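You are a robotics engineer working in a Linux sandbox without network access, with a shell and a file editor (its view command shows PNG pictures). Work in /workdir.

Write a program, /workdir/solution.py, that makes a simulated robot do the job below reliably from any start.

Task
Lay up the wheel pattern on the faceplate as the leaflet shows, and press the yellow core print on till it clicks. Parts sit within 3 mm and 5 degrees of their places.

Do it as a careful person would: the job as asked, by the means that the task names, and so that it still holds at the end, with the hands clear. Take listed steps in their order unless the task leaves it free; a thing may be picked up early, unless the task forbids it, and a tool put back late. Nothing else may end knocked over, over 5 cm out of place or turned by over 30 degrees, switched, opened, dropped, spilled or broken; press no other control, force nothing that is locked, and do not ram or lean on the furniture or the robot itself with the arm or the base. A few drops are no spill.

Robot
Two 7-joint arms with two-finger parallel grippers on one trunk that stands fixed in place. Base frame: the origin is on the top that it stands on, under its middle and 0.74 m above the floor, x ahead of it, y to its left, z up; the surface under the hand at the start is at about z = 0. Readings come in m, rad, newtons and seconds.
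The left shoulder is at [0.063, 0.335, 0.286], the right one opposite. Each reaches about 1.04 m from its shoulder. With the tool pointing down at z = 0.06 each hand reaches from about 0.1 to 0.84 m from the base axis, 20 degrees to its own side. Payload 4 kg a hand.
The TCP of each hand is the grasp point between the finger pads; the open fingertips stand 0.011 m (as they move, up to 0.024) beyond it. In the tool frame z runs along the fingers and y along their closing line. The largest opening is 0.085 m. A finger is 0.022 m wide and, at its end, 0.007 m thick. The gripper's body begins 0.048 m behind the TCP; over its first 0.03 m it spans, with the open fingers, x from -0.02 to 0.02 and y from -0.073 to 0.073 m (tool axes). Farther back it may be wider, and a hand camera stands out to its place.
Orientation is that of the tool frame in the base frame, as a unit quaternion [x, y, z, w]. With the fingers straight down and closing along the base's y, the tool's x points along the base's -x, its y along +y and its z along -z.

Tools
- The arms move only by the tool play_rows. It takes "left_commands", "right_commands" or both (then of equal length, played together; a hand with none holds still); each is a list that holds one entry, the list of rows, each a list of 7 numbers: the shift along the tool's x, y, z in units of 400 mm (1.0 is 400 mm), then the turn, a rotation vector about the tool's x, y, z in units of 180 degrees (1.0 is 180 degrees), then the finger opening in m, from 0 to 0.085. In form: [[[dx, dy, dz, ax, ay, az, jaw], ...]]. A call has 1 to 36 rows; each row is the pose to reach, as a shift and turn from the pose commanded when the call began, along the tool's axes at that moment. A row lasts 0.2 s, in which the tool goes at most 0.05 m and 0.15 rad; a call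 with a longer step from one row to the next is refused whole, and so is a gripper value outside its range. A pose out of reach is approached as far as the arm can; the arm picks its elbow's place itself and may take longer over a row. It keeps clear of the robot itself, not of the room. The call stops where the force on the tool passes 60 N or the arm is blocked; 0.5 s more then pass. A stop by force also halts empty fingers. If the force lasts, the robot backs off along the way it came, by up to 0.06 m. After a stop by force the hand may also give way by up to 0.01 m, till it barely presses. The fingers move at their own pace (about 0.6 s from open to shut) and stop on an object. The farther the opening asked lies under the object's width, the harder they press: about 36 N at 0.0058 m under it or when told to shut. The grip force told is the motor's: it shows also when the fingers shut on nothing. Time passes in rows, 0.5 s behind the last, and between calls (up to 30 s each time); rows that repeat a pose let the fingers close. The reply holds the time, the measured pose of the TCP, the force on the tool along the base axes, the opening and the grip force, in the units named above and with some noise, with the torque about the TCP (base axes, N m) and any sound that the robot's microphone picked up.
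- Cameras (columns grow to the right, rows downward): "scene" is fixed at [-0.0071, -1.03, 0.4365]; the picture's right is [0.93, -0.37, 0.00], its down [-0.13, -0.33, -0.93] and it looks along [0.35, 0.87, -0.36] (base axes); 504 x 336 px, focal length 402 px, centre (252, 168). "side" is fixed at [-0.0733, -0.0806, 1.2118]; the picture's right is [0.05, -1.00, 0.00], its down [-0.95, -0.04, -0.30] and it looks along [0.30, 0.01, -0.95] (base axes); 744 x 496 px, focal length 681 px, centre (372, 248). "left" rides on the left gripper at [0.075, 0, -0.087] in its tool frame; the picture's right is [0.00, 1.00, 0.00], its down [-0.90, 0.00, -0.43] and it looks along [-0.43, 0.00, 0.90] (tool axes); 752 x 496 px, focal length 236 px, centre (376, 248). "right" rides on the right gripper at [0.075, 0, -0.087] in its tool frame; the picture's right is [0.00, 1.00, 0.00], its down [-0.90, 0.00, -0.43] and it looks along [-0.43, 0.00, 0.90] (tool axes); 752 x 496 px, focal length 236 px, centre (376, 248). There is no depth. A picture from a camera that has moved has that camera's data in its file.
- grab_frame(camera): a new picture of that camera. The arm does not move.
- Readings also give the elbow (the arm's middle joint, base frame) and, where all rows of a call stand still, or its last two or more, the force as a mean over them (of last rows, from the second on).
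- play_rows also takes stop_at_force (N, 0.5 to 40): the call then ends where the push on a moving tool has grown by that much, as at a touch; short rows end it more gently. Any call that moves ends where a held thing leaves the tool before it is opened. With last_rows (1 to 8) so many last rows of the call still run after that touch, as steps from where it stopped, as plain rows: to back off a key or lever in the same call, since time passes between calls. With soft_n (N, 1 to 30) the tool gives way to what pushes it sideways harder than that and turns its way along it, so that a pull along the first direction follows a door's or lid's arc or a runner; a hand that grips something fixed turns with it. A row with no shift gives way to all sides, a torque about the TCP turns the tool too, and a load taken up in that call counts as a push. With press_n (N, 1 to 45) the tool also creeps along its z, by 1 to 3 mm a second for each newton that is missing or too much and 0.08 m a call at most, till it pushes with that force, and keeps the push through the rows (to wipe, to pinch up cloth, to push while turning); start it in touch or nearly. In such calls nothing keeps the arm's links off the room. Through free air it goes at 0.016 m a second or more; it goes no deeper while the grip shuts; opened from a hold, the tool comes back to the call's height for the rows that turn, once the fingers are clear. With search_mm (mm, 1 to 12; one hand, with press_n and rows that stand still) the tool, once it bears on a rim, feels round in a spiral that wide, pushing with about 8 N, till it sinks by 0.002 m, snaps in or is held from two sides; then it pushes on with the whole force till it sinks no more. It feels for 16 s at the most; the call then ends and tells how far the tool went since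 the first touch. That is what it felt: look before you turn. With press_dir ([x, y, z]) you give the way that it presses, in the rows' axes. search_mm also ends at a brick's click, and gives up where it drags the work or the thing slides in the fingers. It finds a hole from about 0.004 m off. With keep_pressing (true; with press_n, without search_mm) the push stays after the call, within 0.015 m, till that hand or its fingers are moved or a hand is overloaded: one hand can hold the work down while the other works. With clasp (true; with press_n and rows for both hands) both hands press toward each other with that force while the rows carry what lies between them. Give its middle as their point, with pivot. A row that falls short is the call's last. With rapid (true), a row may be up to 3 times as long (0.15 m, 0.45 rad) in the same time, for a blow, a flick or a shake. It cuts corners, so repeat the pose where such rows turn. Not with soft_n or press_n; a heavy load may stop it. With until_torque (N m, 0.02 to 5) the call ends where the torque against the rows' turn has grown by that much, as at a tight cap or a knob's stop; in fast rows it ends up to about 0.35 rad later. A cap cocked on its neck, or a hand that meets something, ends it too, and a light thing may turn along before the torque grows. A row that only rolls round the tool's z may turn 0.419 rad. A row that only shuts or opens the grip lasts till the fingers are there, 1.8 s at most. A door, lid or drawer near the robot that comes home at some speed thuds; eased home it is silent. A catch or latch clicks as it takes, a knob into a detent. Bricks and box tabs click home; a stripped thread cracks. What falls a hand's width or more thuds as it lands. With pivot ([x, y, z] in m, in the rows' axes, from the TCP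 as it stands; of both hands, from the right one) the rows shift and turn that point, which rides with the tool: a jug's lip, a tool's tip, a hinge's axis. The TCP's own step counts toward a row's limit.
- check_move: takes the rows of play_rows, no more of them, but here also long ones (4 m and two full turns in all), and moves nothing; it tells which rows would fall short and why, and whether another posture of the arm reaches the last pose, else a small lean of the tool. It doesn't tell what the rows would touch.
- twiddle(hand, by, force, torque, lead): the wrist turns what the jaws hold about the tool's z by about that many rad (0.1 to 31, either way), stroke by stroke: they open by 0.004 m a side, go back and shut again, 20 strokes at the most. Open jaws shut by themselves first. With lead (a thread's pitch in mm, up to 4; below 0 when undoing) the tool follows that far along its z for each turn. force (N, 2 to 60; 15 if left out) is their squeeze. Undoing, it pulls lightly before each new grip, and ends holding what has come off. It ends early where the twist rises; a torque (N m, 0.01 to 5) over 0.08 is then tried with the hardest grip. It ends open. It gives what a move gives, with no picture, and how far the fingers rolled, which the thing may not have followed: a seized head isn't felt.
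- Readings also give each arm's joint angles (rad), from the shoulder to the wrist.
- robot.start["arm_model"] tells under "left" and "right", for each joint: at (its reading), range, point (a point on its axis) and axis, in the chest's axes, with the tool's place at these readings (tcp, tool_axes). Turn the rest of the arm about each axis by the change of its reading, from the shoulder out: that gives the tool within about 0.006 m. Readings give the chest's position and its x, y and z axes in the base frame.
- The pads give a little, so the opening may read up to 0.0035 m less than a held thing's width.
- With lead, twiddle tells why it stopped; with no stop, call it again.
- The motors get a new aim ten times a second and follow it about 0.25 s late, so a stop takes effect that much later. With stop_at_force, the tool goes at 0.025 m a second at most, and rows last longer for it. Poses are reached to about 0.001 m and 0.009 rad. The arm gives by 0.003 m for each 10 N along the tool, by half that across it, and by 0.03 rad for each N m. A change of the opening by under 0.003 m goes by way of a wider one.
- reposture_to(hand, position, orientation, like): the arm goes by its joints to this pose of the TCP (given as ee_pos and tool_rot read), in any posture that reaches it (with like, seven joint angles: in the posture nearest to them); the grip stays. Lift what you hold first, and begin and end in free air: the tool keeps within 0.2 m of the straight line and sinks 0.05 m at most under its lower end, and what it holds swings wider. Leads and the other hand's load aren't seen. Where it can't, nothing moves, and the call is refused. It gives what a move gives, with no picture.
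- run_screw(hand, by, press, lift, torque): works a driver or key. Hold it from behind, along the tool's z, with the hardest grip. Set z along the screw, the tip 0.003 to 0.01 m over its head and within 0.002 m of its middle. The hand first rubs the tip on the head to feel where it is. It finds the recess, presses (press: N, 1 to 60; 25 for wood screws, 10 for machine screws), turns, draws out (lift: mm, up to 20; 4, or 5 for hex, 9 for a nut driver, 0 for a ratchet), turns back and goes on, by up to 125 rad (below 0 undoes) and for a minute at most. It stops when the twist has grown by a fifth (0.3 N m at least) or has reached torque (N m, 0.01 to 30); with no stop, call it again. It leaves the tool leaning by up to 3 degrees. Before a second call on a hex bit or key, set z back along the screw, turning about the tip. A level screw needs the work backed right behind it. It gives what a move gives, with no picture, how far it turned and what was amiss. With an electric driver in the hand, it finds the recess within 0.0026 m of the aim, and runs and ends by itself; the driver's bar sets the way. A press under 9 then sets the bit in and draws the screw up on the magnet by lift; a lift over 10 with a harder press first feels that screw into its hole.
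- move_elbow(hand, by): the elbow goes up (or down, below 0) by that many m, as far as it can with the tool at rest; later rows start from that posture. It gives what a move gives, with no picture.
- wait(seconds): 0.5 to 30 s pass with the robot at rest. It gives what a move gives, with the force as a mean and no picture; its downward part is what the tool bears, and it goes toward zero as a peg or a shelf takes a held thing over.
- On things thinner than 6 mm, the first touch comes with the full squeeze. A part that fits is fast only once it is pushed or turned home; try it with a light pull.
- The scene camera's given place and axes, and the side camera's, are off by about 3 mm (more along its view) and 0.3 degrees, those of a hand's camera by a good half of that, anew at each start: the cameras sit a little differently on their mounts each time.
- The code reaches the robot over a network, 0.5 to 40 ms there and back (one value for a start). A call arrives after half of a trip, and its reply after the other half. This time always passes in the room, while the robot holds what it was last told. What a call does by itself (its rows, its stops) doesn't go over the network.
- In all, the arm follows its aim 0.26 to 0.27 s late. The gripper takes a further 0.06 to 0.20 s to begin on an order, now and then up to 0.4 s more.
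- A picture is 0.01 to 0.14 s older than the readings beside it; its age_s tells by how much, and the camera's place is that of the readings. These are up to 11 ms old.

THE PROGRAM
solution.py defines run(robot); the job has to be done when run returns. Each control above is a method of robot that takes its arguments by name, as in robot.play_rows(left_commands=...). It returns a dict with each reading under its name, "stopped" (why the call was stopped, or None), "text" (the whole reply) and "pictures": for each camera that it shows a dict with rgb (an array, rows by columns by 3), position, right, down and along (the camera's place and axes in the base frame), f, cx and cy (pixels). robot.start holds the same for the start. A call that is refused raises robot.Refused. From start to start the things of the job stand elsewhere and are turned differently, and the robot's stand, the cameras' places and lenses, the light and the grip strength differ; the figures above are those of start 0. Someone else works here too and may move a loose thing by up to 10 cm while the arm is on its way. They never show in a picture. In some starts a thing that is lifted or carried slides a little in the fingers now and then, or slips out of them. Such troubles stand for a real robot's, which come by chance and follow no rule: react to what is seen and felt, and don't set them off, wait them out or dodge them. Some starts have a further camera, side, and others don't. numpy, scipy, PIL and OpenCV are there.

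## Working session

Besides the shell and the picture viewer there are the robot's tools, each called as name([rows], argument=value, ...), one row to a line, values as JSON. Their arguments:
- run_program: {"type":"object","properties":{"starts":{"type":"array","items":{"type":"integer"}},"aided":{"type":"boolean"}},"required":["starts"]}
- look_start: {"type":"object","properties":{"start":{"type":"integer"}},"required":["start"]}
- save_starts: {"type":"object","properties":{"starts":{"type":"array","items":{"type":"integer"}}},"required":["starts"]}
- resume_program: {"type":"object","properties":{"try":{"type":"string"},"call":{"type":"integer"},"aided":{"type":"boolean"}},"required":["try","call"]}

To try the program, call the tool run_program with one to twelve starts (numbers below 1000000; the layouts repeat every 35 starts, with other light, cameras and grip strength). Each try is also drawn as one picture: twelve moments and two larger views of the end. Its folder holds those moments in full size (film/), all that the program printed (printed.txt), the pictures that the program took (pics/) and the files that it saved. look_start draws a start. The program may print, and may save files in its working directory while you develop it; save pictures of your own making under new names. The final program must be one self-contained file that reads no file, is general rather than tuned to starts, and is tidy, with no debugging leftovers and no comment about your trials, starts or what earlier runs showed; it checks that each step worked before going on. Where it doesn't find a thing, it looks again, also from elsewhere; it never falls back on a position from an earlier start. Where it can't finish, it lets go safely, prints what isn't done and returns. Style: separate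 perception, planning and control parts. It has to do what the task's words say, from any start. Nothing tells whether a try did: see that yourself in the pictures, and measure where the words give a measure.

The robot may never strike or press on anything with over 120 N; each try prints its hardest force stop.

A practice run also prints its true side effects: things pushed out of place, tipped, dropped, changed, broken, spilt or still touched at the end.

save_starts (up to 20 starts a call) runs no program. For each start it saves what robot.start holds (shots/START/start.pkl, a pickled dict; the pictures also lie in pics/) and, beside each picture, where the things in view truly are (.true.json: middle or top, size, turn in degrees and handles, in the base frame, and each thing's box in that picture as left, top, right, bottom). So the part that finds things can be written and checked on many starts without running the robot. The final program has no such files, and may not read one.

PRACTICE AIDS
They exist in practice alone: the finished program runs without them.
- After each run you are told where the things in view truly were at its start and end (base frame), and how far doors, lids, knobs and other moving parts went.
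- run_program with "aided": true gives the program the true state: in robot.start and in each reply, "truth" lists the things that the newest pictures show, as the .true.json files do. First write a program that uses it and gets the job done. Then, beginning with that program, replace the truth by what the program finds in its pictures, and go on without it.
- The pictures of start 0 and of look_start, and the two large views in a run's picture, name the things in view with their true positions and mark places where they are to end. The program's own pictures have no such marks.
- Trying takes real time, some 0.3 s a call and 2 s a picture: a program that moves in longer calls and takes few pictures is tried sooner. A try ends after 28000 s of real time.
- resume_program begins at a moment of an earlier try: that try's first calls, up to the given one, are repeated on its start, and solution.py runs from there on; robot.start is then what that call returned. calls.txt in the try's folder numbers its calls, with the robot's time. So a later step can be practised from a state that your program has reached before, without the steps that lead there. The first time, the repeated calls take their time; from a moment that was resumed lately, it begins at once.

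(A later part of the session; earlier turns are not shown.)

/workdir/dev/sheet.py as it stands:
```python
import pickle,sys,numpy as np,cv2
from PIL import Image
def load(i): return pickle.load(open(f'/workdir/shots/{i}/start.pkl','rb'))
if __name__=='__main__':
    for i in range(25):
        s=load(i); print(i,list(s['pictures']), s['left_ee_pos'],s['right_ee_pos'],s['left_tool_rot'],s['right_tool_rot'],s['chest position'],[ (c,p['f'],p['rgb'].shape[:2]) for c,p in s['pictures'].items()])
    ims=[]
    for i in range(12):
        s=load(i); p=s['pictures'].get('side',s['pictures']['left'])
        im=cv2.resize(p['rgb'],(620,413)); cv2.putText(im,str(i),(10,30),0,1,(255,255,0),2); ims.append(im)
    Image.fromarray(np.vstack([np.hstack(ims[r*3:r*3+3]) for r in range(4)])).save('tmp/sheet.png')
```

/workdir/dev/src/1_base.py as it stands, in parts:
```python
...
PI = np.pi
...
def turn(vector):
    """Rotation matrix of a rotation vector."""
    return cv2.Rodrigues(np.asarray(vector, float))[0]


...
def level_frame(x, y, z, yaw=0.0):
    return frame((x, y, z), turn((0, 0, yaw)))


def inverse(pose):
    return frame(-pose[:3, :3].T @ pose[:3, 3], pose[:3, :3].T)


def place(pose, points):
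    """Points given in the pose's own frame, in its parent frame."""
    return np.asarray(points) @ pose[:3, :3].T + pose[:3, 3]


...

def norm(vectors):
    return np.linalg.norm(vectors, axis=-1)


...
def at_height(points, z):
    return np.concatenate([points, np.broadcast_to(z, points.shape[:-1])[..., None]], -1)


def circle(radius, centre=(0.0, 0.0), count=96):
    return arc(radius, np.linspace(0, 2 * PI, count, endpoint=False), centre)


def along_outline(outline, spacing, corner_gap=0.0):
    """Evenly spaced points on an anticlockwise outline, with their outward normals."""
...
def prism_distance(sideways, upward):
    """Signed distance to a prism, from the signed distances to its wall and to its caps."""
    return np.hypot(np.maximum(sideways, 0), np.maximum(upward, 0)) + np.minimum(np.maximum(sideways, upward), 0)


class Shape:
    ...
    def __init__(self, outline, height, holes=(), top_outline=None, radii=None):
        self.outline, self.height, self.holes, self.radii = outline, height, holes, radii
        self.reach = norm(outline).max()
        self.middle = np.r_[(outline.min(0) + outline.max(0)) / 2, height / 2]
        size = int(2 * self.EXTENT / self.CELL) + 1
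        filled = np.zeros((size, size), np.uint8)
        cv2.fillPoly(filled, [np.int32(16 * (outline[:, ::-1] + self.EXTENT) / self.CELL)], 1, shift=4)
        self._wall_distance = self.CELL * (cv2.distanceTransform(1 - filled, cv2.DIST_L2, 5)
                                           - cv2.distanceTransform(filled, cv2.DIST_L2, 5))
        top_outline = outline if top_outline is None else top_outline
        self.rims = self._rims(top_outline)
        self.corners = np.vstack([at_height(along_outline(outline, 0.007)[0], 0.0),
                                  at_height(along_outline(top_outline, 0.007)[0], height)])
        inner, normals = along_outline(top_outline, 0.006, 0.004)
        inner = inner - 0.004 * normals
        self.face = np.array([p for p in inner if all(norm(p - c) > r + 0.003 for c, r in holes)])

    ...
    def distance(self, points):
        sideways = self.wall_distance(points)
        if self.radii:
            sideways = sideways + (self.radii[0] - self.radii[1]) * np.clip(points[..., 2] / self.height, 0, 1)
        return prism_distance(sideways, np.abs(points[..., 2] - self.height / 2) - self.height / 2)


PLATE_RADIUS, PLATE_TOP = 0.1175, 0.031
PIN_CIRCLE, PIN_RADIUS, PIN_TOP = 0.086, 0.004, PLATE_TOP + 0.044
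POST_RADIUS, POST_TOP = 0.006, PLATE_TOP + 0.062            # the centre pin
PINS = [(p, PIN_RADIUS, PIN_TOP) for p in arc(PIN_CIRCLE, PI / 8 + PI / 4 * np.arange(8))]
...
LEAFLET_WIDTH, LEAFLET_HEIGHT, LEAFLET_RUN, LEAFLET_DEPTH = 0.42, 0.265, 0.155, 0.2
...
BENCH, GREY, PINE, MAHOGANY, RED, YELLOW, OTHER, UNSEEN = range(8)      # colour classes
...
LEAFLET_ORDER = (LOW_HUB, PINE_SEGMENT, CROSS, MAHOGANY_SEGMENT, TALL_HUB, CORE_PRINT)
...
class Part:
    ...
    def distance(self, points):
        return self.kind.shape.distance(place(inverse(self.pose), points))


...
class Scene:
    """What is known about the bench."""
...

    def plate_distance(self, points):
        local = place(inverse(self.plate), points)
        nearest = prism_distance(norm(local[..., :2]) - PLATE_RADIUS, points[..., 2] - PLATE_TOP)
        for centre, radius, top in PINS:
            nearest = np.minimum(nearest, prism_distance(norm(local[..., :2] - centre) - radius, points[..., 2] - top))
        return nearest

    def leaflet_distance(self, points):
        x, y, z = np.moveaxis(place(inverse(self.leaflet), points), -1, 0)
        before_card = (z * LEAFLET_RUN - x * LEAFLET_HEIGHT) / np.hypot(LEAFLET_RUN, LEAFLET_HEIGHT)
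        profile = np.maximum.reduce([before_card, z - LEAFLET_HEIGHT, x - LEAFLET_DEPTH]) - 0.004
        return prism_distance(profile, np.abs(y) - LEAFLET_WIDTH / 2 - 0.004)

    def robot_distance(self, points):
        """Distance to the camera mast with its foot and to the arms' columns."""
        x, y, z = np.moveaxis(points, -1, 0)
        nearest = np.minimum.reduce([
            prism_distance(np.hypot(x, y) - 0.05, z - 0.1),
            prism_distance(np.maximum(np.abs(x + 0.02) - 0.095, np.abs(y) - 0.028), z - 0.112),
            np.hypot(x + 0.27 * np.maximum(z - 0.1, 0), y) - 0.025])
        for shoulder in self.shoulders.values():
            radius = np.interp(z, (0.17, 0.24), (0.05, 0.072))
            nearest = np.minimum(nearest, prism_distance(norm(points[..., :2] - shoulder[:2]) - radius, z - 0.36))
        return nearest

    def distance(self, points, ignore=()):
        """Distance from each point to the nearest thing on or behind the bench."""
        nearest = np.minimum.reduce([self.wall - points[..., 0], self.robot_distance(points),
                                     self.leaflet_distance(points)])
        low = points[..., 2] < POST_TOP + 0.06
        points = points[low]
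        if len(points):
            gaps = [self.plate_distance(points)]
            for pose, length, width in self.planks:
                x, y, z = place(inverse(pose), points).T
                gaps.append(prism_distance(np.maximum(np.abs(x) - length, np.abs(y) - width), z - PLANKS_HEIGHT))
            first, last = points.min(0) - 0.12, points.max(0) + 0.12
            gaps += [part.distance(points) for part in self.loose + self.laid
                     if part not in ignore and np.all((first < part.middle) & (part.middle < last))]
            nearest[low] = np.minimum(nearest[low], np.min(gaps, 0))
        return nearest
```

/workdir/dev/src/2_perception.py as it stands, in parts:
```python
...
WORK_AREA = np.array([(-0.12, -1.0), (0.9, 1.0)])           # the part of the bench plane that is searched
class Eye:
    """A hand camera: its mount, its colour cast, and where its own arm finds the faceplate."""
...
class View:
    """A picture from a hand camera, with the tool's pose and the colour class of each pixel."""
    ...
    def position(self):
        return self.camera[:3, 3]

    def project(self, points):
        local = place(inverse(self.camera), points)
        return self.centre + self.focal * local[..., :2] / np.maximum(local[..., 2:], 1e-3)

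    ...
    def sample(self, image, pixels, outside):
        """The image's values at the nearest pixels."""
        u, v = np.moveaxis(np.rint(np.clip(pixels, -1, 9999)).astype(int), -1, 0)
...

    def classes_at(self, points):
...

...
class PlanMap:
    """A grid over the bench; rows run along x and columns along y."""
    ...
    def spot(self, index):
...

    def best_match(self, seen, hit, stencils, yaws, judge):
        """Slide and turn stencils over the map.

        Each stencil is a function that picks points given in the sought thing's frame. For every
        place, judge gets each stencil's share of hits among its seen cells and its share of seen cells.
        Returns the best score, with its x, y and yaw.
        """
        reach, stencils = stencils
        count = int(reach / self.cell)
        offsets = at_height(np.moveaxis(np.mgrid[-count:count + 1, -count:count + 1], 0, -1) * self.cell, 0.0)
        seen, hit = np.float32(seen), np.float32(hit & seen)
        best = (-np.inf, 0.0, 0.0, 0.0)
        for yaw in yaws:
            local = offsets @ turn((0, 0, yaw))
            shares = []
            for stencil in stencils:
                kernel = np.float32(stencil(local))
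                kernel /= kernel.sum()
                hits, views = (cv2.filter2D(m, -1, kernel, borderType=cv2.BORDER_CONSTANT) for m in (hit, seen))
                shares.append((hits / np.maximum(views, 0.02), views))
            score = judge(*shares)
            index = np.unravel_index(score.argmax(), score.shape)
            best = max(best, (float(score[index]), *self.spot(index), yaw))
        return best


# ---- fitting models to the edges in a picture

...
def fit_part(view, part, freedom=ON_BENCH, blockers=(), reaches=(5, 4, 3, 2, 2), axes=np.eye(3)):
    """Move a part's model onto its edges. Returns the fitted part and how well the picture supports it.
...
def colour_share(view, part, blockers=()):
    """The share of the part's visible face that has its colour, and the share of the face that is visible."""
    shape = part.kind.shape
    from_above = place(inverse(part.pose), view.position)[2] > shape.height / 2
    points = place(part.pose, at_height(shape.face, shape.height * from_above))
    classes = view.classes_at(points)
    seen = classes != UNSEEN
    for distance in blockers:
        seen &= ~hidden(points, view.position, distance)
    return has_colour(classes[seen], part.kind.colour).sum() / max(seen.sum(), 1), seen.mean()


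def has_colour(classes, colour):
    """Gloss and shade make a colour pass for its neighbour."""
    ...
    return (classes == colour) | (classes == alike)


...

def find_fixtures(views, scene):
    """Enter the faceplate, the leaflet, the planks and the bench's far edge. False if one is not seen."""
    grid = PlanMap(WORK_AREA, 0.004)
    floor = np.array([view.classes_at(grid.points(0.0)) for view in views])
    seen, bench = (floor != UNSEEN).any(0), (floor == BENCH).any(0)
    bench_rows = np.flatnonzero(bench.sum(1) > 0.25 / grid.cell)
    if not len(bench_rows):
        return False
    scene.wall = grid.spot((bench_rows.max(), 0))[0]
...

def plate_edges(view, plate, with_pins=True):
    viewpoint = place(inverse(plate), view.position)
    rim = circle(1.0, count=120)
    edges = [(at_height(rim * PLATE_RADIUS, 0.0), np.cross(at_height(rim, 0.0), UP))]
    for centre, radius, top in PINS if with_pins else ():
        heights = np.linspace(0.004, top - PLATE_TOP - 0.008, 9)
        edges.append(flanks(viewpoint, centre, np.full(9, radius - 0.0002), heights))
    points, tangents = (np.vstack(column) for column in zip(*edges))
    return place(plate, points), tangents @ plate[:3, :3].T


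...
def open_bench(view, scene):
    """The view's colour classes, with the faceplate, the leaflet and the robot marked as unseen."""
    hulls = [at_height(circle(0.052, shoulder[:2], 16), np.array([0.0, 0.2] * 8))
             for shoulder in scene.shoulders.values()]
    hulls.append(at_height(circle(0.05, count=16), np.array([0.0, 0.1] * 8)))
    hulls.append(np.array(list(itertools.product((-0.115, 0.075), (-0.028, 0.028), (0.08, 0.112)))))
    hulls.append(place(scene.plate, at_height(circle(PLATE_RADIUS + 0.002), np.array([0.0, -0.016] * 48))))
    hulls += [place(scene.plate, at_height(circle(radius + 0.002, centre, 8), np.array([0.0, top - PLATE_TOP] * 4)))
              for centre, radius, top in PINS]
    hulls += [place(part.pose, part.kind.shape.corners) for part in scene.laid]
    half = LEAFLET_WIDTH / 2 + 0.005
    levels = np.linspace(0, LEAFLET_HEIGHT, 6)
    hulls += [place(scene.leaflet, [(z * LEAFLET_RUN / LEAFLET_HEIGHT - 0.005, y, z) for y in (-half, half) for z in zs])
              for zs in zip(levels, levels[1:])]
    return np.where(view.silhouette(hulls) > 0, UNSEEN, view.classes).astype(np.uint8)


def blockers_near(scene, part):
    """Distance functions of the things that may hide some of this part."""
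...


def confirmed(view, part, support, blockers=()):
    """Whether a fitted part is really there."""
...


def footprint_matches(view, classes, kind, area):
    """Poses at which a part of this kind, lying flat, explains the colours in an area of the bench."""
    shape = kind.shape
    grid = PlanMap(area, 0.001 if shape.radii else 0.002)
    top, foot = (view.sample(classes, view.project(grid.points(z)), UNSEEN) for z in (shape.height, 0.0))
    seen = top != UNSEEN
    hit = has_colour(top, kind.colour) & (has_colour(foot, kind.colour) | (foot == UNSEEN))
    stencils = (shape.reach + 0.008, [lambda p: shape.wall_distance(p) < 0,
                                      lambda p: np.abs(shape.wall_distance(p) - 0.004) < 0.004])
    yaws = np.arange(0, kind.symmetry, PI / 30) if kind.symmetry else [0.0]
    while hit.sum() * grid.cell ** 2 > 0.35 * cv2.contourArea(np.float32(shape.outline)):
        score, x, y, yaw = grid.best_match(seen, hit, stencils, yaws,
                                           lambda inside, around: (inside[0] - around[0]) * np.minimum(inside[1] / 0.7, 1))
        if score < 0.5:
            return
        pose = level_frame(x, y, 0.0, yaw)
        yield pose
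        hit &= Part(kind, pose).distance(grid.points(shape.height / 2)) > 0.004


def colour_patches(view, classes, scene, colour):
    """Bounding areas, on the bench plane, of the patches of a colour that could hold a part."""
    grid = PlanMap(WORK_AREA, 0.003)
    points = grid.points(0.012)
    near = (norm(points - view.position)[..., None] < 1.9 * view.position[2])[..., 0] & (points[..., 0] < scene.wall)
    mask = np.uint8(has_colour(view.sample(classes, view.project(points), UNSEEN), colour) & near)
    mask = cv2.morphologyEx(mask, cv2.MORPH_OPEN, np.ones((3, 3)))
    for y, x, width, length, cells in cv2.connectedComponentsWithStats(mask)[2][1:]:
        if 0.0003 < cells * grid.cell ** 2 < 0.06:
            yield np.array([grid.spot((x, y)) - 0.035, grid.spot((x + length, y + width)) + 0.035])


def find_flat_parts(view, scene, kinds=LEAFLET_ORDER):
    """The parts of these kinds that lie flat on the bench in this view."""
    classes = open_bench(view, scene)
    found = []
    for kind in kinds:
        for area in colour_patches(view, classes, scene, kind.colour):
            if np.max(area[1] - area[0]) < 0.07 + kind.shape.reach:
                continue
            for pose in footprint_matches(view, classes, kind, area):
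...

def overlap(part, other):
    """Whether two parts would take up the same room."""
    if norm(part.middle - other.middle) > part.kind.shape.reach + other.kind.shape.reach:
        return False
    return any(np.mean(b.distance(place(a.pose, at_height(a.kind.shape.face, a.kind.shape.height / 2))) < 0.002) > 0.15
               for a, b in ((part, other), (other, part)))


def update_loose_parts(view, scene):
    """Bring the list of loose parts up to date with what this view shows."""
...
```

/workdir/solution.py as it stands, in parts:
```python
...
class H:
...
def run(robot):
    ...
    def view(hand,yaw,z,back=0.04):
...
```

```bash
cd /workdir; cat > tmp/prof.py <<'E'
import sys,time,cProfile,pstats;sys.path.insert(0,'dev')
exec(compile(open('dev/src/1_base.py').read()+open('dev/src/2_perception.py').read(),'sol','exec'))
from sheet import load
def f():
    s=load(0)
    views=[View(s['pictures'][h],Eye(),0.085) for h in('left','right')]
    sc=Scene({'left':np.array([.06,.33,.286]),'right':np.array([.06,-.33,.286])})
    find_fixtures(views,sc)
    for v in views: update_loose_parts(v,sc)
cProfile.run('f()','tmp/p.out')
pstats.Stats('tmp/p.out').sort_stats('cumtime').print_stats(28)
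E
python tmp/prof.py | cut -c1-150; nproc; python -c "import cv2;print(cv2.__version__,cv2.getNumThreads())"
```

```text
Mon Dec 21 19:48:00 2026    tmp/p.out

         773581 function calls (773498 primitive calls) in 22.272 seconds

   Ordered by: cumulative time
   List reduced from 315 to 28 due to restriction <28>

   ncalls  tottime  percall  cumtime  percall filename:lineno(function)
        1    0.000    0.000   22.272   22.272 {built-in method builtins.exec}
        1    0.001    0.001   22.272   22.272 <string>:1(<module>)
        1    0.000    0.000   22.272   22.272 /workdir/tmp/prof.py:4(f)
        2    0.000    0.000   18.789    9.394 sol:763(update_loose_parts)
        2    0.012    0.006   18.721    9.361 sol:735(find_flat_parts)
      104    0.425    0.004   14.131    0.136 sol:427(best_match)
      145    0.013    0.000   11.834    0.082 sol:703(footprint_matches)
     6504    0.019    0.000   10.944    0.002 sol:445(<genexpr>)
     4336   10.926    0.003   10.926    0.003 {filter2D}
       86    0.120    0.001    5.887    0.068 sol:546(fit_part)
      516    0.127    0.000    3.304    0.006 sol:519(part_edges)
        1    0.002    0.002    3.287    3.287 sol:585(find_fixtures)
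     3271    1.324    0.000    3.198    0.001 sol:151(wall_distance)
     1546    0.101    0.000    3.066    0.002 sol:500(hidden)
    12422    0.059    0.000    2.176    0.000 sol:79(norm)
      455    0.744    0.002    2.092    0.005 sol:273(plate_distance)
    27372    1.825    0.000    1.825    0.000 {method 'reduce' of 'numpy.ufunc' objects}
      516    0.316    0.001    1.505    0.003 sol:475(match_edges)
     1015    0.020    0.000    1.262    0.001 sol:710(<lambda>)
     1015    0.032    0.000    1.236    0.001 sol:711(<lambda>)
     1151    0.005    0.000    1.179    0.001 sol:236(distance)
     1241    0.050    0.000    1.032    0.001 sol:157(distance)
     2861    0.533    0.000    0.897    0.000 sol:357(project)
     5792    0.751    0.000    0.751    0.000 sol:112(prism_distance)
     4504    0.013    0.000    0.691    0.000 {method 'clip' of 'numpy.ndarray' objects}


2
4.12.0 2
```

```bash
cd /workdir; python - <<'E'
import re
p='dev/src/1_base.py'; s=open(p).read()
s=s.replace('''def norm(vectors):
    return np.linalg.norm(vectors, axis=-1)
''','''def norm(vectors):
    return np.sqrt(np.einsum("...i,...i", vectors, vectors))
''')
s=s.replace('''        inner, normals = along_outline(top_outline, 0.006, 0.004)
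        inner = inner - 0.004 * normals
''','''        inner, normals = along_outline(top_outline, 0.006, 0.004)
        inner = inner - 0.004 * normals
''')
s=s.replace('''        local = place(inverse(self.plate), points)
        nearest = prism_distance(norm(local[..., :2]) - PLATE_RADIUS, points[..., 2] - PLATE_TOP)
        for centre, radius, top in PINS:
            nearest = np.minimum(nearest, prism_distance(norm(local[..., :2] - centre) - radius, points[..., 2] - top))
        return nearest
''','''        x, y, _ = np.moveaxis(place(inverse(self.plate), points), -1, 0)
        radius, bearing, z = np.hypot(x, y), np.arctan2(y, x) % (PI / 4) - PI / 8, points[..., 2]
        to_pin = np.hypot(radius * np.cos(bearing) - PIN_CIRCLE, radius * np.sin(bearing))
        return np.minimum.reduce([prism_distance(radius - PLATE_RADIUS, z - PLATE_TOP),
                                  prism_distance(radius - POST_RADIUS, z - POST_TOP),
                                  prism_distance(to_pin - PIN_RADIUS, z - PIN_TOP)])
''')
s=s.replace('''            nearest = np.minimum(nearest, prism_distance(norm(points[..., :2] - shoulder[:2]) - radius, z - 0.36))
''','''            nearest = np.minimum(nearest, norm(points[..., :2] - shoulder[:2]) - radius)
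''')
s=s.replace('''            first, last = points.min(0) - 0.12, points.max(0) + 0.12
            gaps += [part.distance(points) for part in self.loose + self.laid
                     if part not in ignore and np.all((first < part.middle) & (part.middle < last))]
            nearest[low] = np.minimum(nearest[low], np.min(gaps, 0))
        return nearest
''','''            gaps = np.min(gaps, 0)
            for part in self.loose + self.laid:
                close = norm(points - part.middle) < part.kind.shape.reach + 0.06
                if part not in ignore and close.any():
                    gaps[close] = np.minimum(gaps[close], part.distance(points[close]))
            nearest[low] = np.minimum(nearest[low], gaps)
        return nearest
''')
open(p,'w').write(s)

p='dev/src/2_perception.py'; s=open(p).read()
a=s.index('    def best_match('); b=s.index('# ---- fitting models')
s=s[:a]+'''    def matches(self, seen, hit, anchors, stencils, yaws, judge):
        """Try stencils, sets of points in the sought thing's frame, at each anchor cell and yaw.

        For each stencil, judge gets the share of hits among its seen points and the share that is seen.
        Returns rows of score, x, y and yaw: the best for each anchor, the highest score first.
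        """
        border = int(max(norm(stencil).max() for stencil in stencils) / self.cell) + 2
        marks = np.pad(np.uint8(seen) + (hit & seen), border)
        strides, cells = np.array([marks.shape[1], 1]), np.argwhere(anchors)
        starts, scores = (cells + border) @ strides, []
        for yaw in yaws:
            shares = []
            for stencil in stencils:
                offsets = np.int32(np.rint(stencil @ turn((0, 0, -yaw))[:2, :2] / self.cell)) @ strides
                values = marks.take(offsets[:, None] + starts)
                count = (values > 0).sum(0)
                shares.append(((values > 1).sum(0) / np.maximum(count, 1), count / len(stencil)))
            scores.append(judge(*shares))
        rows = np.column_stack([np.max(scores, 0), self.spot(cells), np.asarray(yaws)[np.argmax(scores, 0)]])
        return rows[np.argsort(-rows[:, 0])]


'''+s[b:]

a=s.index('def find_fixtures('); b=s.index('def plate_edges(')
s=s[:a]+'''def find_wall(grid, bench):
    """The x of the bench's far edge."""
    rows = np.flatnonzero(bench.sum(1) > 0.25 / grid.cell)
    return grid.spot((rows.max(), 0))[0] if len(rows) else None


def find_leaflet(grid, floor, wall):
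    """The leaflet's lower edge: a straight border of its width between the bench and the grey card."""
    bench = (floor == BENCH).any(0)
    card = ~bench & (np.sum(floor == GREY, 0) > np.sum(np.isin(floor, (PINE, MAHOGANY, RED, YELLOW)), 0))
    anchors = card & (cv2.dilate(np.uint8(~card), np.ones((5, 5))) > 0)
    anchors &= np.abs(grid.points(0.0)[..., 0] - wall + LEAFLET_DEPTH + 0.1) < 0.2

    def strips(xs, ys):
        return np.array(list(itertools.product(xs, np.r_[ys, -ys])))

    half, inward = LEAFLET_WIDTH / 2, np.array([0.003, 0.008, 0.016])
    along = np.arange(0.01, half, 0.014)
    rows = grid.matches(
        (floor != UNSEEN).any(0), card, anchors,
        [strips(inward, along), strips(-inward, along), strips(inward, half - inward), strips(inward, half + inward)],
        np.radians(np.arange(-25, 26, 1.5)),
        lambda on, front, ends, beyond: (on[0] - front[0]) * (1 + ends[0] - beyond[0]) / 2 * (on[1] > 0.7))
    return level_frame(*rows[0, 1:3], 0.0, rows[0, 3]) if len(rows) and rows[0, 0] > 0.5 else None


def find_plate(grid, views):
    """The faceplate: a grey disc of its size."""
    top = np.array([view.classes_at(grid.points(PLATE_TOP)) for view in views])
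    grey = np.sum(top == GREY, 0) > 0.7 * np.sum(top != UNSEEN, 0)
    disc = np.vstack([circle(PLATE_RADIUS - depth, count=40) for depth in (0.003, 0.01, 0.05)])
    around = np.vstack([circle(PLATE_RADIUS + gap, count=40) for gap in (0.004, 0.012, 0.02)])
    rows = grid.matches((top != UNSEEN).any(0), grey, cv2.blur(np.float32(grey), (31, 31)) > 0.5, [disc, around], [0.0],
                        lambda on, off: (on[0] - off[0]) * (on[1] > 0.7))
    return level_frame(*rows[0, 1:3], PLATE_TOP) if len(rows) and rows[0, 0] > 0.6 else None


def find_planks(grid, floor, scene):
    """The stack of spare planks: patches of mahogany too wide and long to be segments."""
    wood = ~(floor == BENCH).any(0) & np.isin(floor, (MAHOGANY, RED)).any(0)
    wood &= (scene.leaflet_distance(grid.points(0.0)) > 0) & (grid.points(0.0)[..., 0] < scene.wall)
    wood = cv2.morphologyEx(np.uint8(wood), cv2.MORPH_OPEN, cv2.getStructuringElement(cv2.MORPH_ELLIPSE, (15, 15)))
    planks = []
    for contour in cv2.findContours(wood, cv2.RETR_EXTERNAL, cv2.CHAIN_APPROX_NONE)[0]:
        centre, sides, angle = cv2.minAreaRect(np.ascontiguousarray(contour[:, 0, ::-1]))
        if max(sides) * grid.cell > 0.17:
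            planks.append((level_frame(*grid.spot(centre), 0.0, np.radians(angle)),
                           *(np.array(sides) * grid.cell / 2 + 0.004)))
    return planks


def find_fixtures(views, scene):
    """Enter the bench's far edge, the leaflet, the faceplate and the planks. False if one is not seen."""
    grid = PlanMap(WORK_AREA, 0.004)
    floor = np.array([view.classes_at(grid.points(0.0)) for view in views])
    scene.wall = find_wall(grid, (floor == BENCH).any(0))
    if scene.wall is None:
        return False
    scene.leaflet, scene.plate = find_leaflet(grid, floor, scene.wall), find_plate(grid, views)
    if scene.leaflet is None or scene.plate is None:
        return False
    scene.planks = find_planks(grid, floor, scene)
    return True


'''+s[b:]

a=s.index('def footprint_matches('); b=s.index('def overlap(')
s=s[:a]+'''def footprint_matches(view, classes, kind, area):
    """Poses at which a part of this kind, lying flat, explains the colours in an area of the bench."""
    shape = kind.shape
    grid = PlanMap(area, 0.0015 if shape.radii else 0.003)
    top, foot = (view.sample(classes, view.project(grid.points(z)), UNSEEN) for z in (shape.height, 0.0))
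    hit = has_colour(top, kind.colour) & (has_colour(foot, kind.colour) | (foot == UNSEEN))
    if hit.sum() * grid.cell ** 2 < 0.35 * cv2.contourArea(np.float32(shape.outline)):
        return []
    border, normals = along_outline(shape.outline, 0.008 if shape.radii else 0.012)
    rows = grid.matches(top != UNSEEN, hit, cv2.blur(np.float32(hit), (int(0.024 / grid.cell) | 1,) * 2) > 0.45,
                        [border - 0.003 * normals, np.vstack([border + gap * normals for gap in (0.002, 0.006)])],
                        np.arange(0, kind.symmetry, PI / 30) if kind.symmetry else [0.0],
                        lambda inside, around: (inside[0] - around[0]) * np.minimum(inside[1] / 0.7, 1))
    rows, poses = rows[rows[:, 0] > 0.5], []
    while len(rows):
        poses.append(level_frame(*rows[0, 1:3], 0.0, rows[0, 3]))
        rows = rows[Part(kind, poses[-1]).distance(at_height(rows[:, 1:3], shape.height / 2)) > 0.008]
    return poses


def colour_patches(view, classes, scene, colours):
    """Each colour with the bounding areas, on the bench plane, of its patches that could hold a part."""
    grid = PlanMap(np.clip(view.position[:2] + 1.7 * view.position[2] * np.array([[-1], [1]]), *WORK_AREA), 0.004)
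    points = grid.points(0.012)
    near = (norm(points - view.position) < 1.9 * view.position[2]) & (points[..., 0] < scene.wall)
    plan = view.sample(classes, view.project(points), UNSEEN)
    for colour in colours:
        mask = cv2.morphologyEx(np.uint8(has_colour(plan, colour) & near), cv2.MORPH_OPEN, np.ones((2, 2)))
        count, labels, boxes, _ = cv2.connectedComponentsWithStats(mask)
        for label, (y, x, width, length, cells) in zip(range(1, count), boxes[1:]):
            if np.sum(plan[labels == label] == colour) * grid.cell ** 2 > 0.0003 and cells * grid.cell ** 2 < 0.06:
                yield colour, np.array([grid.spot((x, y)) - 0.035, grid.spot((x + length, y + width)) + 0.035])


def find_flat_parts(view, scene):
    """The parts that lie flat on the bench in this view."""
    classes = open_bench(view, scene)
    kinds = [kind for kind in LEAFLET_ORDER if scene.still_to_lay(kind)]
    found = []
    for colour, area in colour_patches(view, classes, scene, {kind.colour for kind in kinds}):
        for kind in kinds:
            for pose in footprint_matches(view, classes, kind, area) if kind.colour == colour else ():
                blockers = blockers_near(scene, Part(kind, pose))
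                part, support = fit_part(view, Part(kind, pose), blockers=blockers)
                if confirmed(view, part, support, blockers):
                    found.append((support, part))
    parts = []
    for _, part in sorted(found, key=lambda entry: -entry[0]):
        if not any(overlap(part, other) for other in parts):
            parts.append(part)
    return parts


'''+s[b:]
s=s.replace('''    hulls += [place(part.pose, part.kind.shape.corners) for part in scene.laid]
''','''    hulls += [place(part.pose, part.kind.shape.corners) for part in scene.laid]
    hulls += [place(pose, list(itertools.product((-length, length), (-width, width), (0.0, 0.02))))
              for pose, length, width in scene.planks]
''')
s=s.replace('''    return has_colour(classes[seen], part.kind.colour).sum() / max(seen.sum(), 1), seen.mean()
''','''    alike, same = has_colour(classes[seen], part.kind.colour), classes[seen] == part.kind.colour
    return min(alike.sum(), 2 * same.sum()) / max(seen.sum(), 1), seen.mean()
''')
open(p,'w').write(s)
p='dev/src/1_base.py'; s=open(p).read()
s=s.replace('''    def plate_distance(self, points):''','''    def still_to_lay(self, kind):
        return kind.count - sum(part.kind is kind for part in self.laid)

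    def plate_distance(self, points):''')
open(p,'w').write(s)
E
python tmp/prof.py | cut -c1-150 | head -30; time python dev/t_percept.py
```

```text
Mon Dec 21 19:49:31 2026    tmp/p.out

         442245 function calls (442176 primitive calls) in 4.211 seconds

   Ordered by: cumulative time
   List reduced from 348 to 28 due to restriction <28>

   ncalls  tottime  percall  cumtime  percall filename:lineno(function)
        1    0.000    0.000    4.211    4.211 {built-in method builtins.exec}
        1    0.001    0.001    4.211    4.211 <string>:1(<module>)
        1    0.000    0.000    4.211    4.211 /workdir/tmp/prof.py:4(f)
        2    0.000    0.000    3.646    1.823 sol:789(update_loose_parts)
        2    0.002    0.001    3.597    1.798 sol:762(find_flat_parts)
       52    0.073    0.001    2.700    0.052 sol:548(fit_part)
      312    0.077    0.000    1.106    0.004 sol:521(part_edges)
      312    0.205    0.001    0.937    0.003 sol:477(match_edges)
     1027    0.070    0.000    0.924    0.001 sol:502(hidden)
       43    0.309    0.007    0.763    0.018 sol:433(matches)
       42    0.009    0.000    0.708    0.017 sol:728(footprint_matches)
      752    0.003    0.000    0.448    0.001 sol:236(distance)
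     1040    0.019    0.000    0.410    0.000 sol:58(difference)
      848    0.024    0.000    0.402    0.000 sol:157(distance)
        1    0.000    0.000    0.364    0.364 sol:639(find_fixtures)
     1040    0.097    0.000    0.334    0.000 sol:30(turn_vector)
      287    0.142    0.000    0.328    0.001 sol:276(plate_distance)
     1765    0.172    0.000    0.310    0.000 sol:363(project)
      936    0.283    0.000    0.283    0.000 {built-in method scipy.ndimage._nd_image.geometric_transform}
      848    0.132    0.000    0.272    0.000 sol:151(wall_distance)
    12252    0.263    0.000    0.263    0.000 {method 'reduce' of 'numpy.ufunc' objects}
0 plate [ 0.348 -0.1  ] leaf err [ 0.001 -0.003] 0.5 wall 0.776 [([0.72, -0.67], np.float64(0.17), np.float64(0.06))] 0.6 11 [('low hub', 'tall hub', np.float64(8.1)), ('pine segment', 'notched pine segment', np.float64(23.2))] 3.7
1 plate [ 0.352 -0.196] leaf err [0.005 0.005] 0.5 wall 0.78 [([0.72, -0.76], np.float64(0.18), np.float64(0.06))] 0.5 10 [] 2.8
2 plate [0.352 0.   ] leaf err [ 0.005 -0.002] 0.5 wall 0.776 [([0.72, -0.54], np.float64(0.16), np.float64(0.06))] 0.5 11 [] 3.1
3 no fixtures True
4 plate [0.348 0.2  ] leaf err [ 0.003 -0.004] 0.0 wall 0.78 [] 0.5 8 [] 2.1
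5 plate [0.352 0.004] leaf err [0.005 0.002] -1.0 wall 0.776 [([0.72, -0.54], np.float64(0.16), np.float64(0.06))] 0.5 11 [('mahogany segment', 'mahogany segment', np.float64(5.2)), ('low hub', 'tall hub', np.float64(9.3)), ('mahogany segment', 'mahogany segment', np.float64(5.3)), ('mahogany segment', 'mahogany segment', np.float64(5.8))] 2.8
6 plate [0.252 0.3  ] leaf err [ 0.003 -0.006] 0.0 wall 0.68 [] 0.5 9 [('low hub', 'tall hub', np.float64(7.5))] 2.3
7 plate [0.352 0.1  ] leaf err [0.004 0.006] 0.5 wall 0.776 [([0.72, -0.47], np.float64(0.06), np.float64(0.18))] 0.5 9 [] 3.0
8 plate [0.348 0.048] leaf err [ 0.003 -0.002] 0.0 wall 0.772 [([0.71, -0.49], np.float64(0.15), np.float64(0.06))] 0.5 12 [('low hub', 'tall hub', np.float64(14.1))] 3.4
9 plate [0.352 0.   ] leaf err [ 0.005 -0.003] 0.5 wall 0.78 [([0.72, -0.55], np.float64(0.06), np.float64(0.16))] 0.5 9 [('low hub', 'tall hub', np.float64(7.7))] 3.1
10 plate [ 0.352 -0.2  ] leaf err [0.003 0.   ] 0.0 wall 0.78 [([0.72, -0.76], np.float64(0.18), np.float64(0.06))] 0.5 11 [('spoke cross', 'spoke cross', np.float64(6.3)), ('low hub', 'tall hub', np.float64(6.1))] 3.9
11 plate [ 0.348 -0.004] leaf err [ 0.002 -0.005] 0.5 wall 0.776 [([0.72, -0.51], np.float64(0.11), np.float64(0.06))] 0.5 11 [('pine segment', 'notched pine segment', np.float64(5.4)), ('pine segment', 'notched pine segment', np.float64(22.8))] 2.7
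12 plate [0.3   0.148] leaf err [0.003 0.002] -0.5 wall 0.732 [([0.67, -0.36], np.float64(0.06), np.float64(0.12))] 0.4 10 [('mahogany segment', 'mahogany segment', np.float64(7.4))] 3.2
13 plate [0.348 0.196] leaf err [0.005 0.002] 1.5 wall 0.772 [] 0.5 10 [('tall hub', 'tall hub', np.float64(5.1)), ('low hub', 'low hub', np.float64(5.6))] 2.5
14 plate [ 0.352 -0.3  ] leaf err [ 0.006 -0.02 ] 1.5 wall 0.776 [([0.72, -0.84], np.float64(0.14), np.float64(0.06))] 0.4 10 [('low hub', 'tall hub', np.float64(23.6)), ('mahogany segment', 'mahogany segment', np.float64(58.1))] 2.9
15 plate [0.352 0.096] leaf err [0.005 0.003] 0.0 wall 0.78 [] 0.5 11 [('low hub', 'tall hub', np.float64(7.0))] 3.2
16 plate [0.352 0.096] leaf err [ 0.006 -0.   ] 0.5 wall 0.776 [([0.72, -0.47], np.float64(0.06), np.float64(0.18))] 0.5 12 [('mahogany segment', 'mahogany segment', np.float64(5.8)), ('pine segment', 'notched pine segment', np.float64(5.0)), ('low hub', 'tall hub', np.float64(10.6))] 3.4
17 plate [0.348 0.   ] leaf err [ 0.003 -0.007] -1.5 wall 0.776 [] 0.5 9 [] 2.5
18 plate [0.348 0.196] leaf err [ 0.007 -0.002] -0.5 wall 0.78 [] 0.4 10 [] 2.0
19 plate [0.352 0.004] leaf err [0.003 0.   ] 0.0 wall 0.78 [([0.72, -0.56], np.float64(0.06), np.float64(0.09))] 0.5 10 [] 2.7
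20 plate [0.352 0.104] leaf err [0.005 0.002] 1.5 wall 0.78 [] 0.5 10 [('low hub', 'tall hub', np.float64(7.6))] 2.6
21 plate [0.352 0.052] leaf err [0.006 0.006] -1.5 wall 0.78 [([0.72, -0.51], np.float64(0.17), np.float64(0.06))] 0.5 10 [('low hub', 'tall hub', np.float64(7.5))] 3.1
22 plate [0.348 0.048] leaf err [ 0.001 -0.   ] 0.5 wall 0.776 [([0.72, -0.5], np.float64(0.16), np.float64(0.06))] 0.5 8 [] 2.2
23 plate [0.348 0.   ] leaf err [ 0.002 -0.004] -0.5 wall 0.776 [([0.72, -0.54], np.float64(0.14), np.float64(0.06))] 0.5 10 [] 2.3
24 plate [ 0.352 -0.2  ] leaf err [0.002 0.002] 0.5 wall 0.78 [([0.72, -0.77], np.float64(0.18), np.float64(0.06))] 0.5 9 [('low hub', 'tall hub', np.float64(10.1))] 2.8
real	1m11.293s
user	1m10.998s
sys	0m0.535s
```

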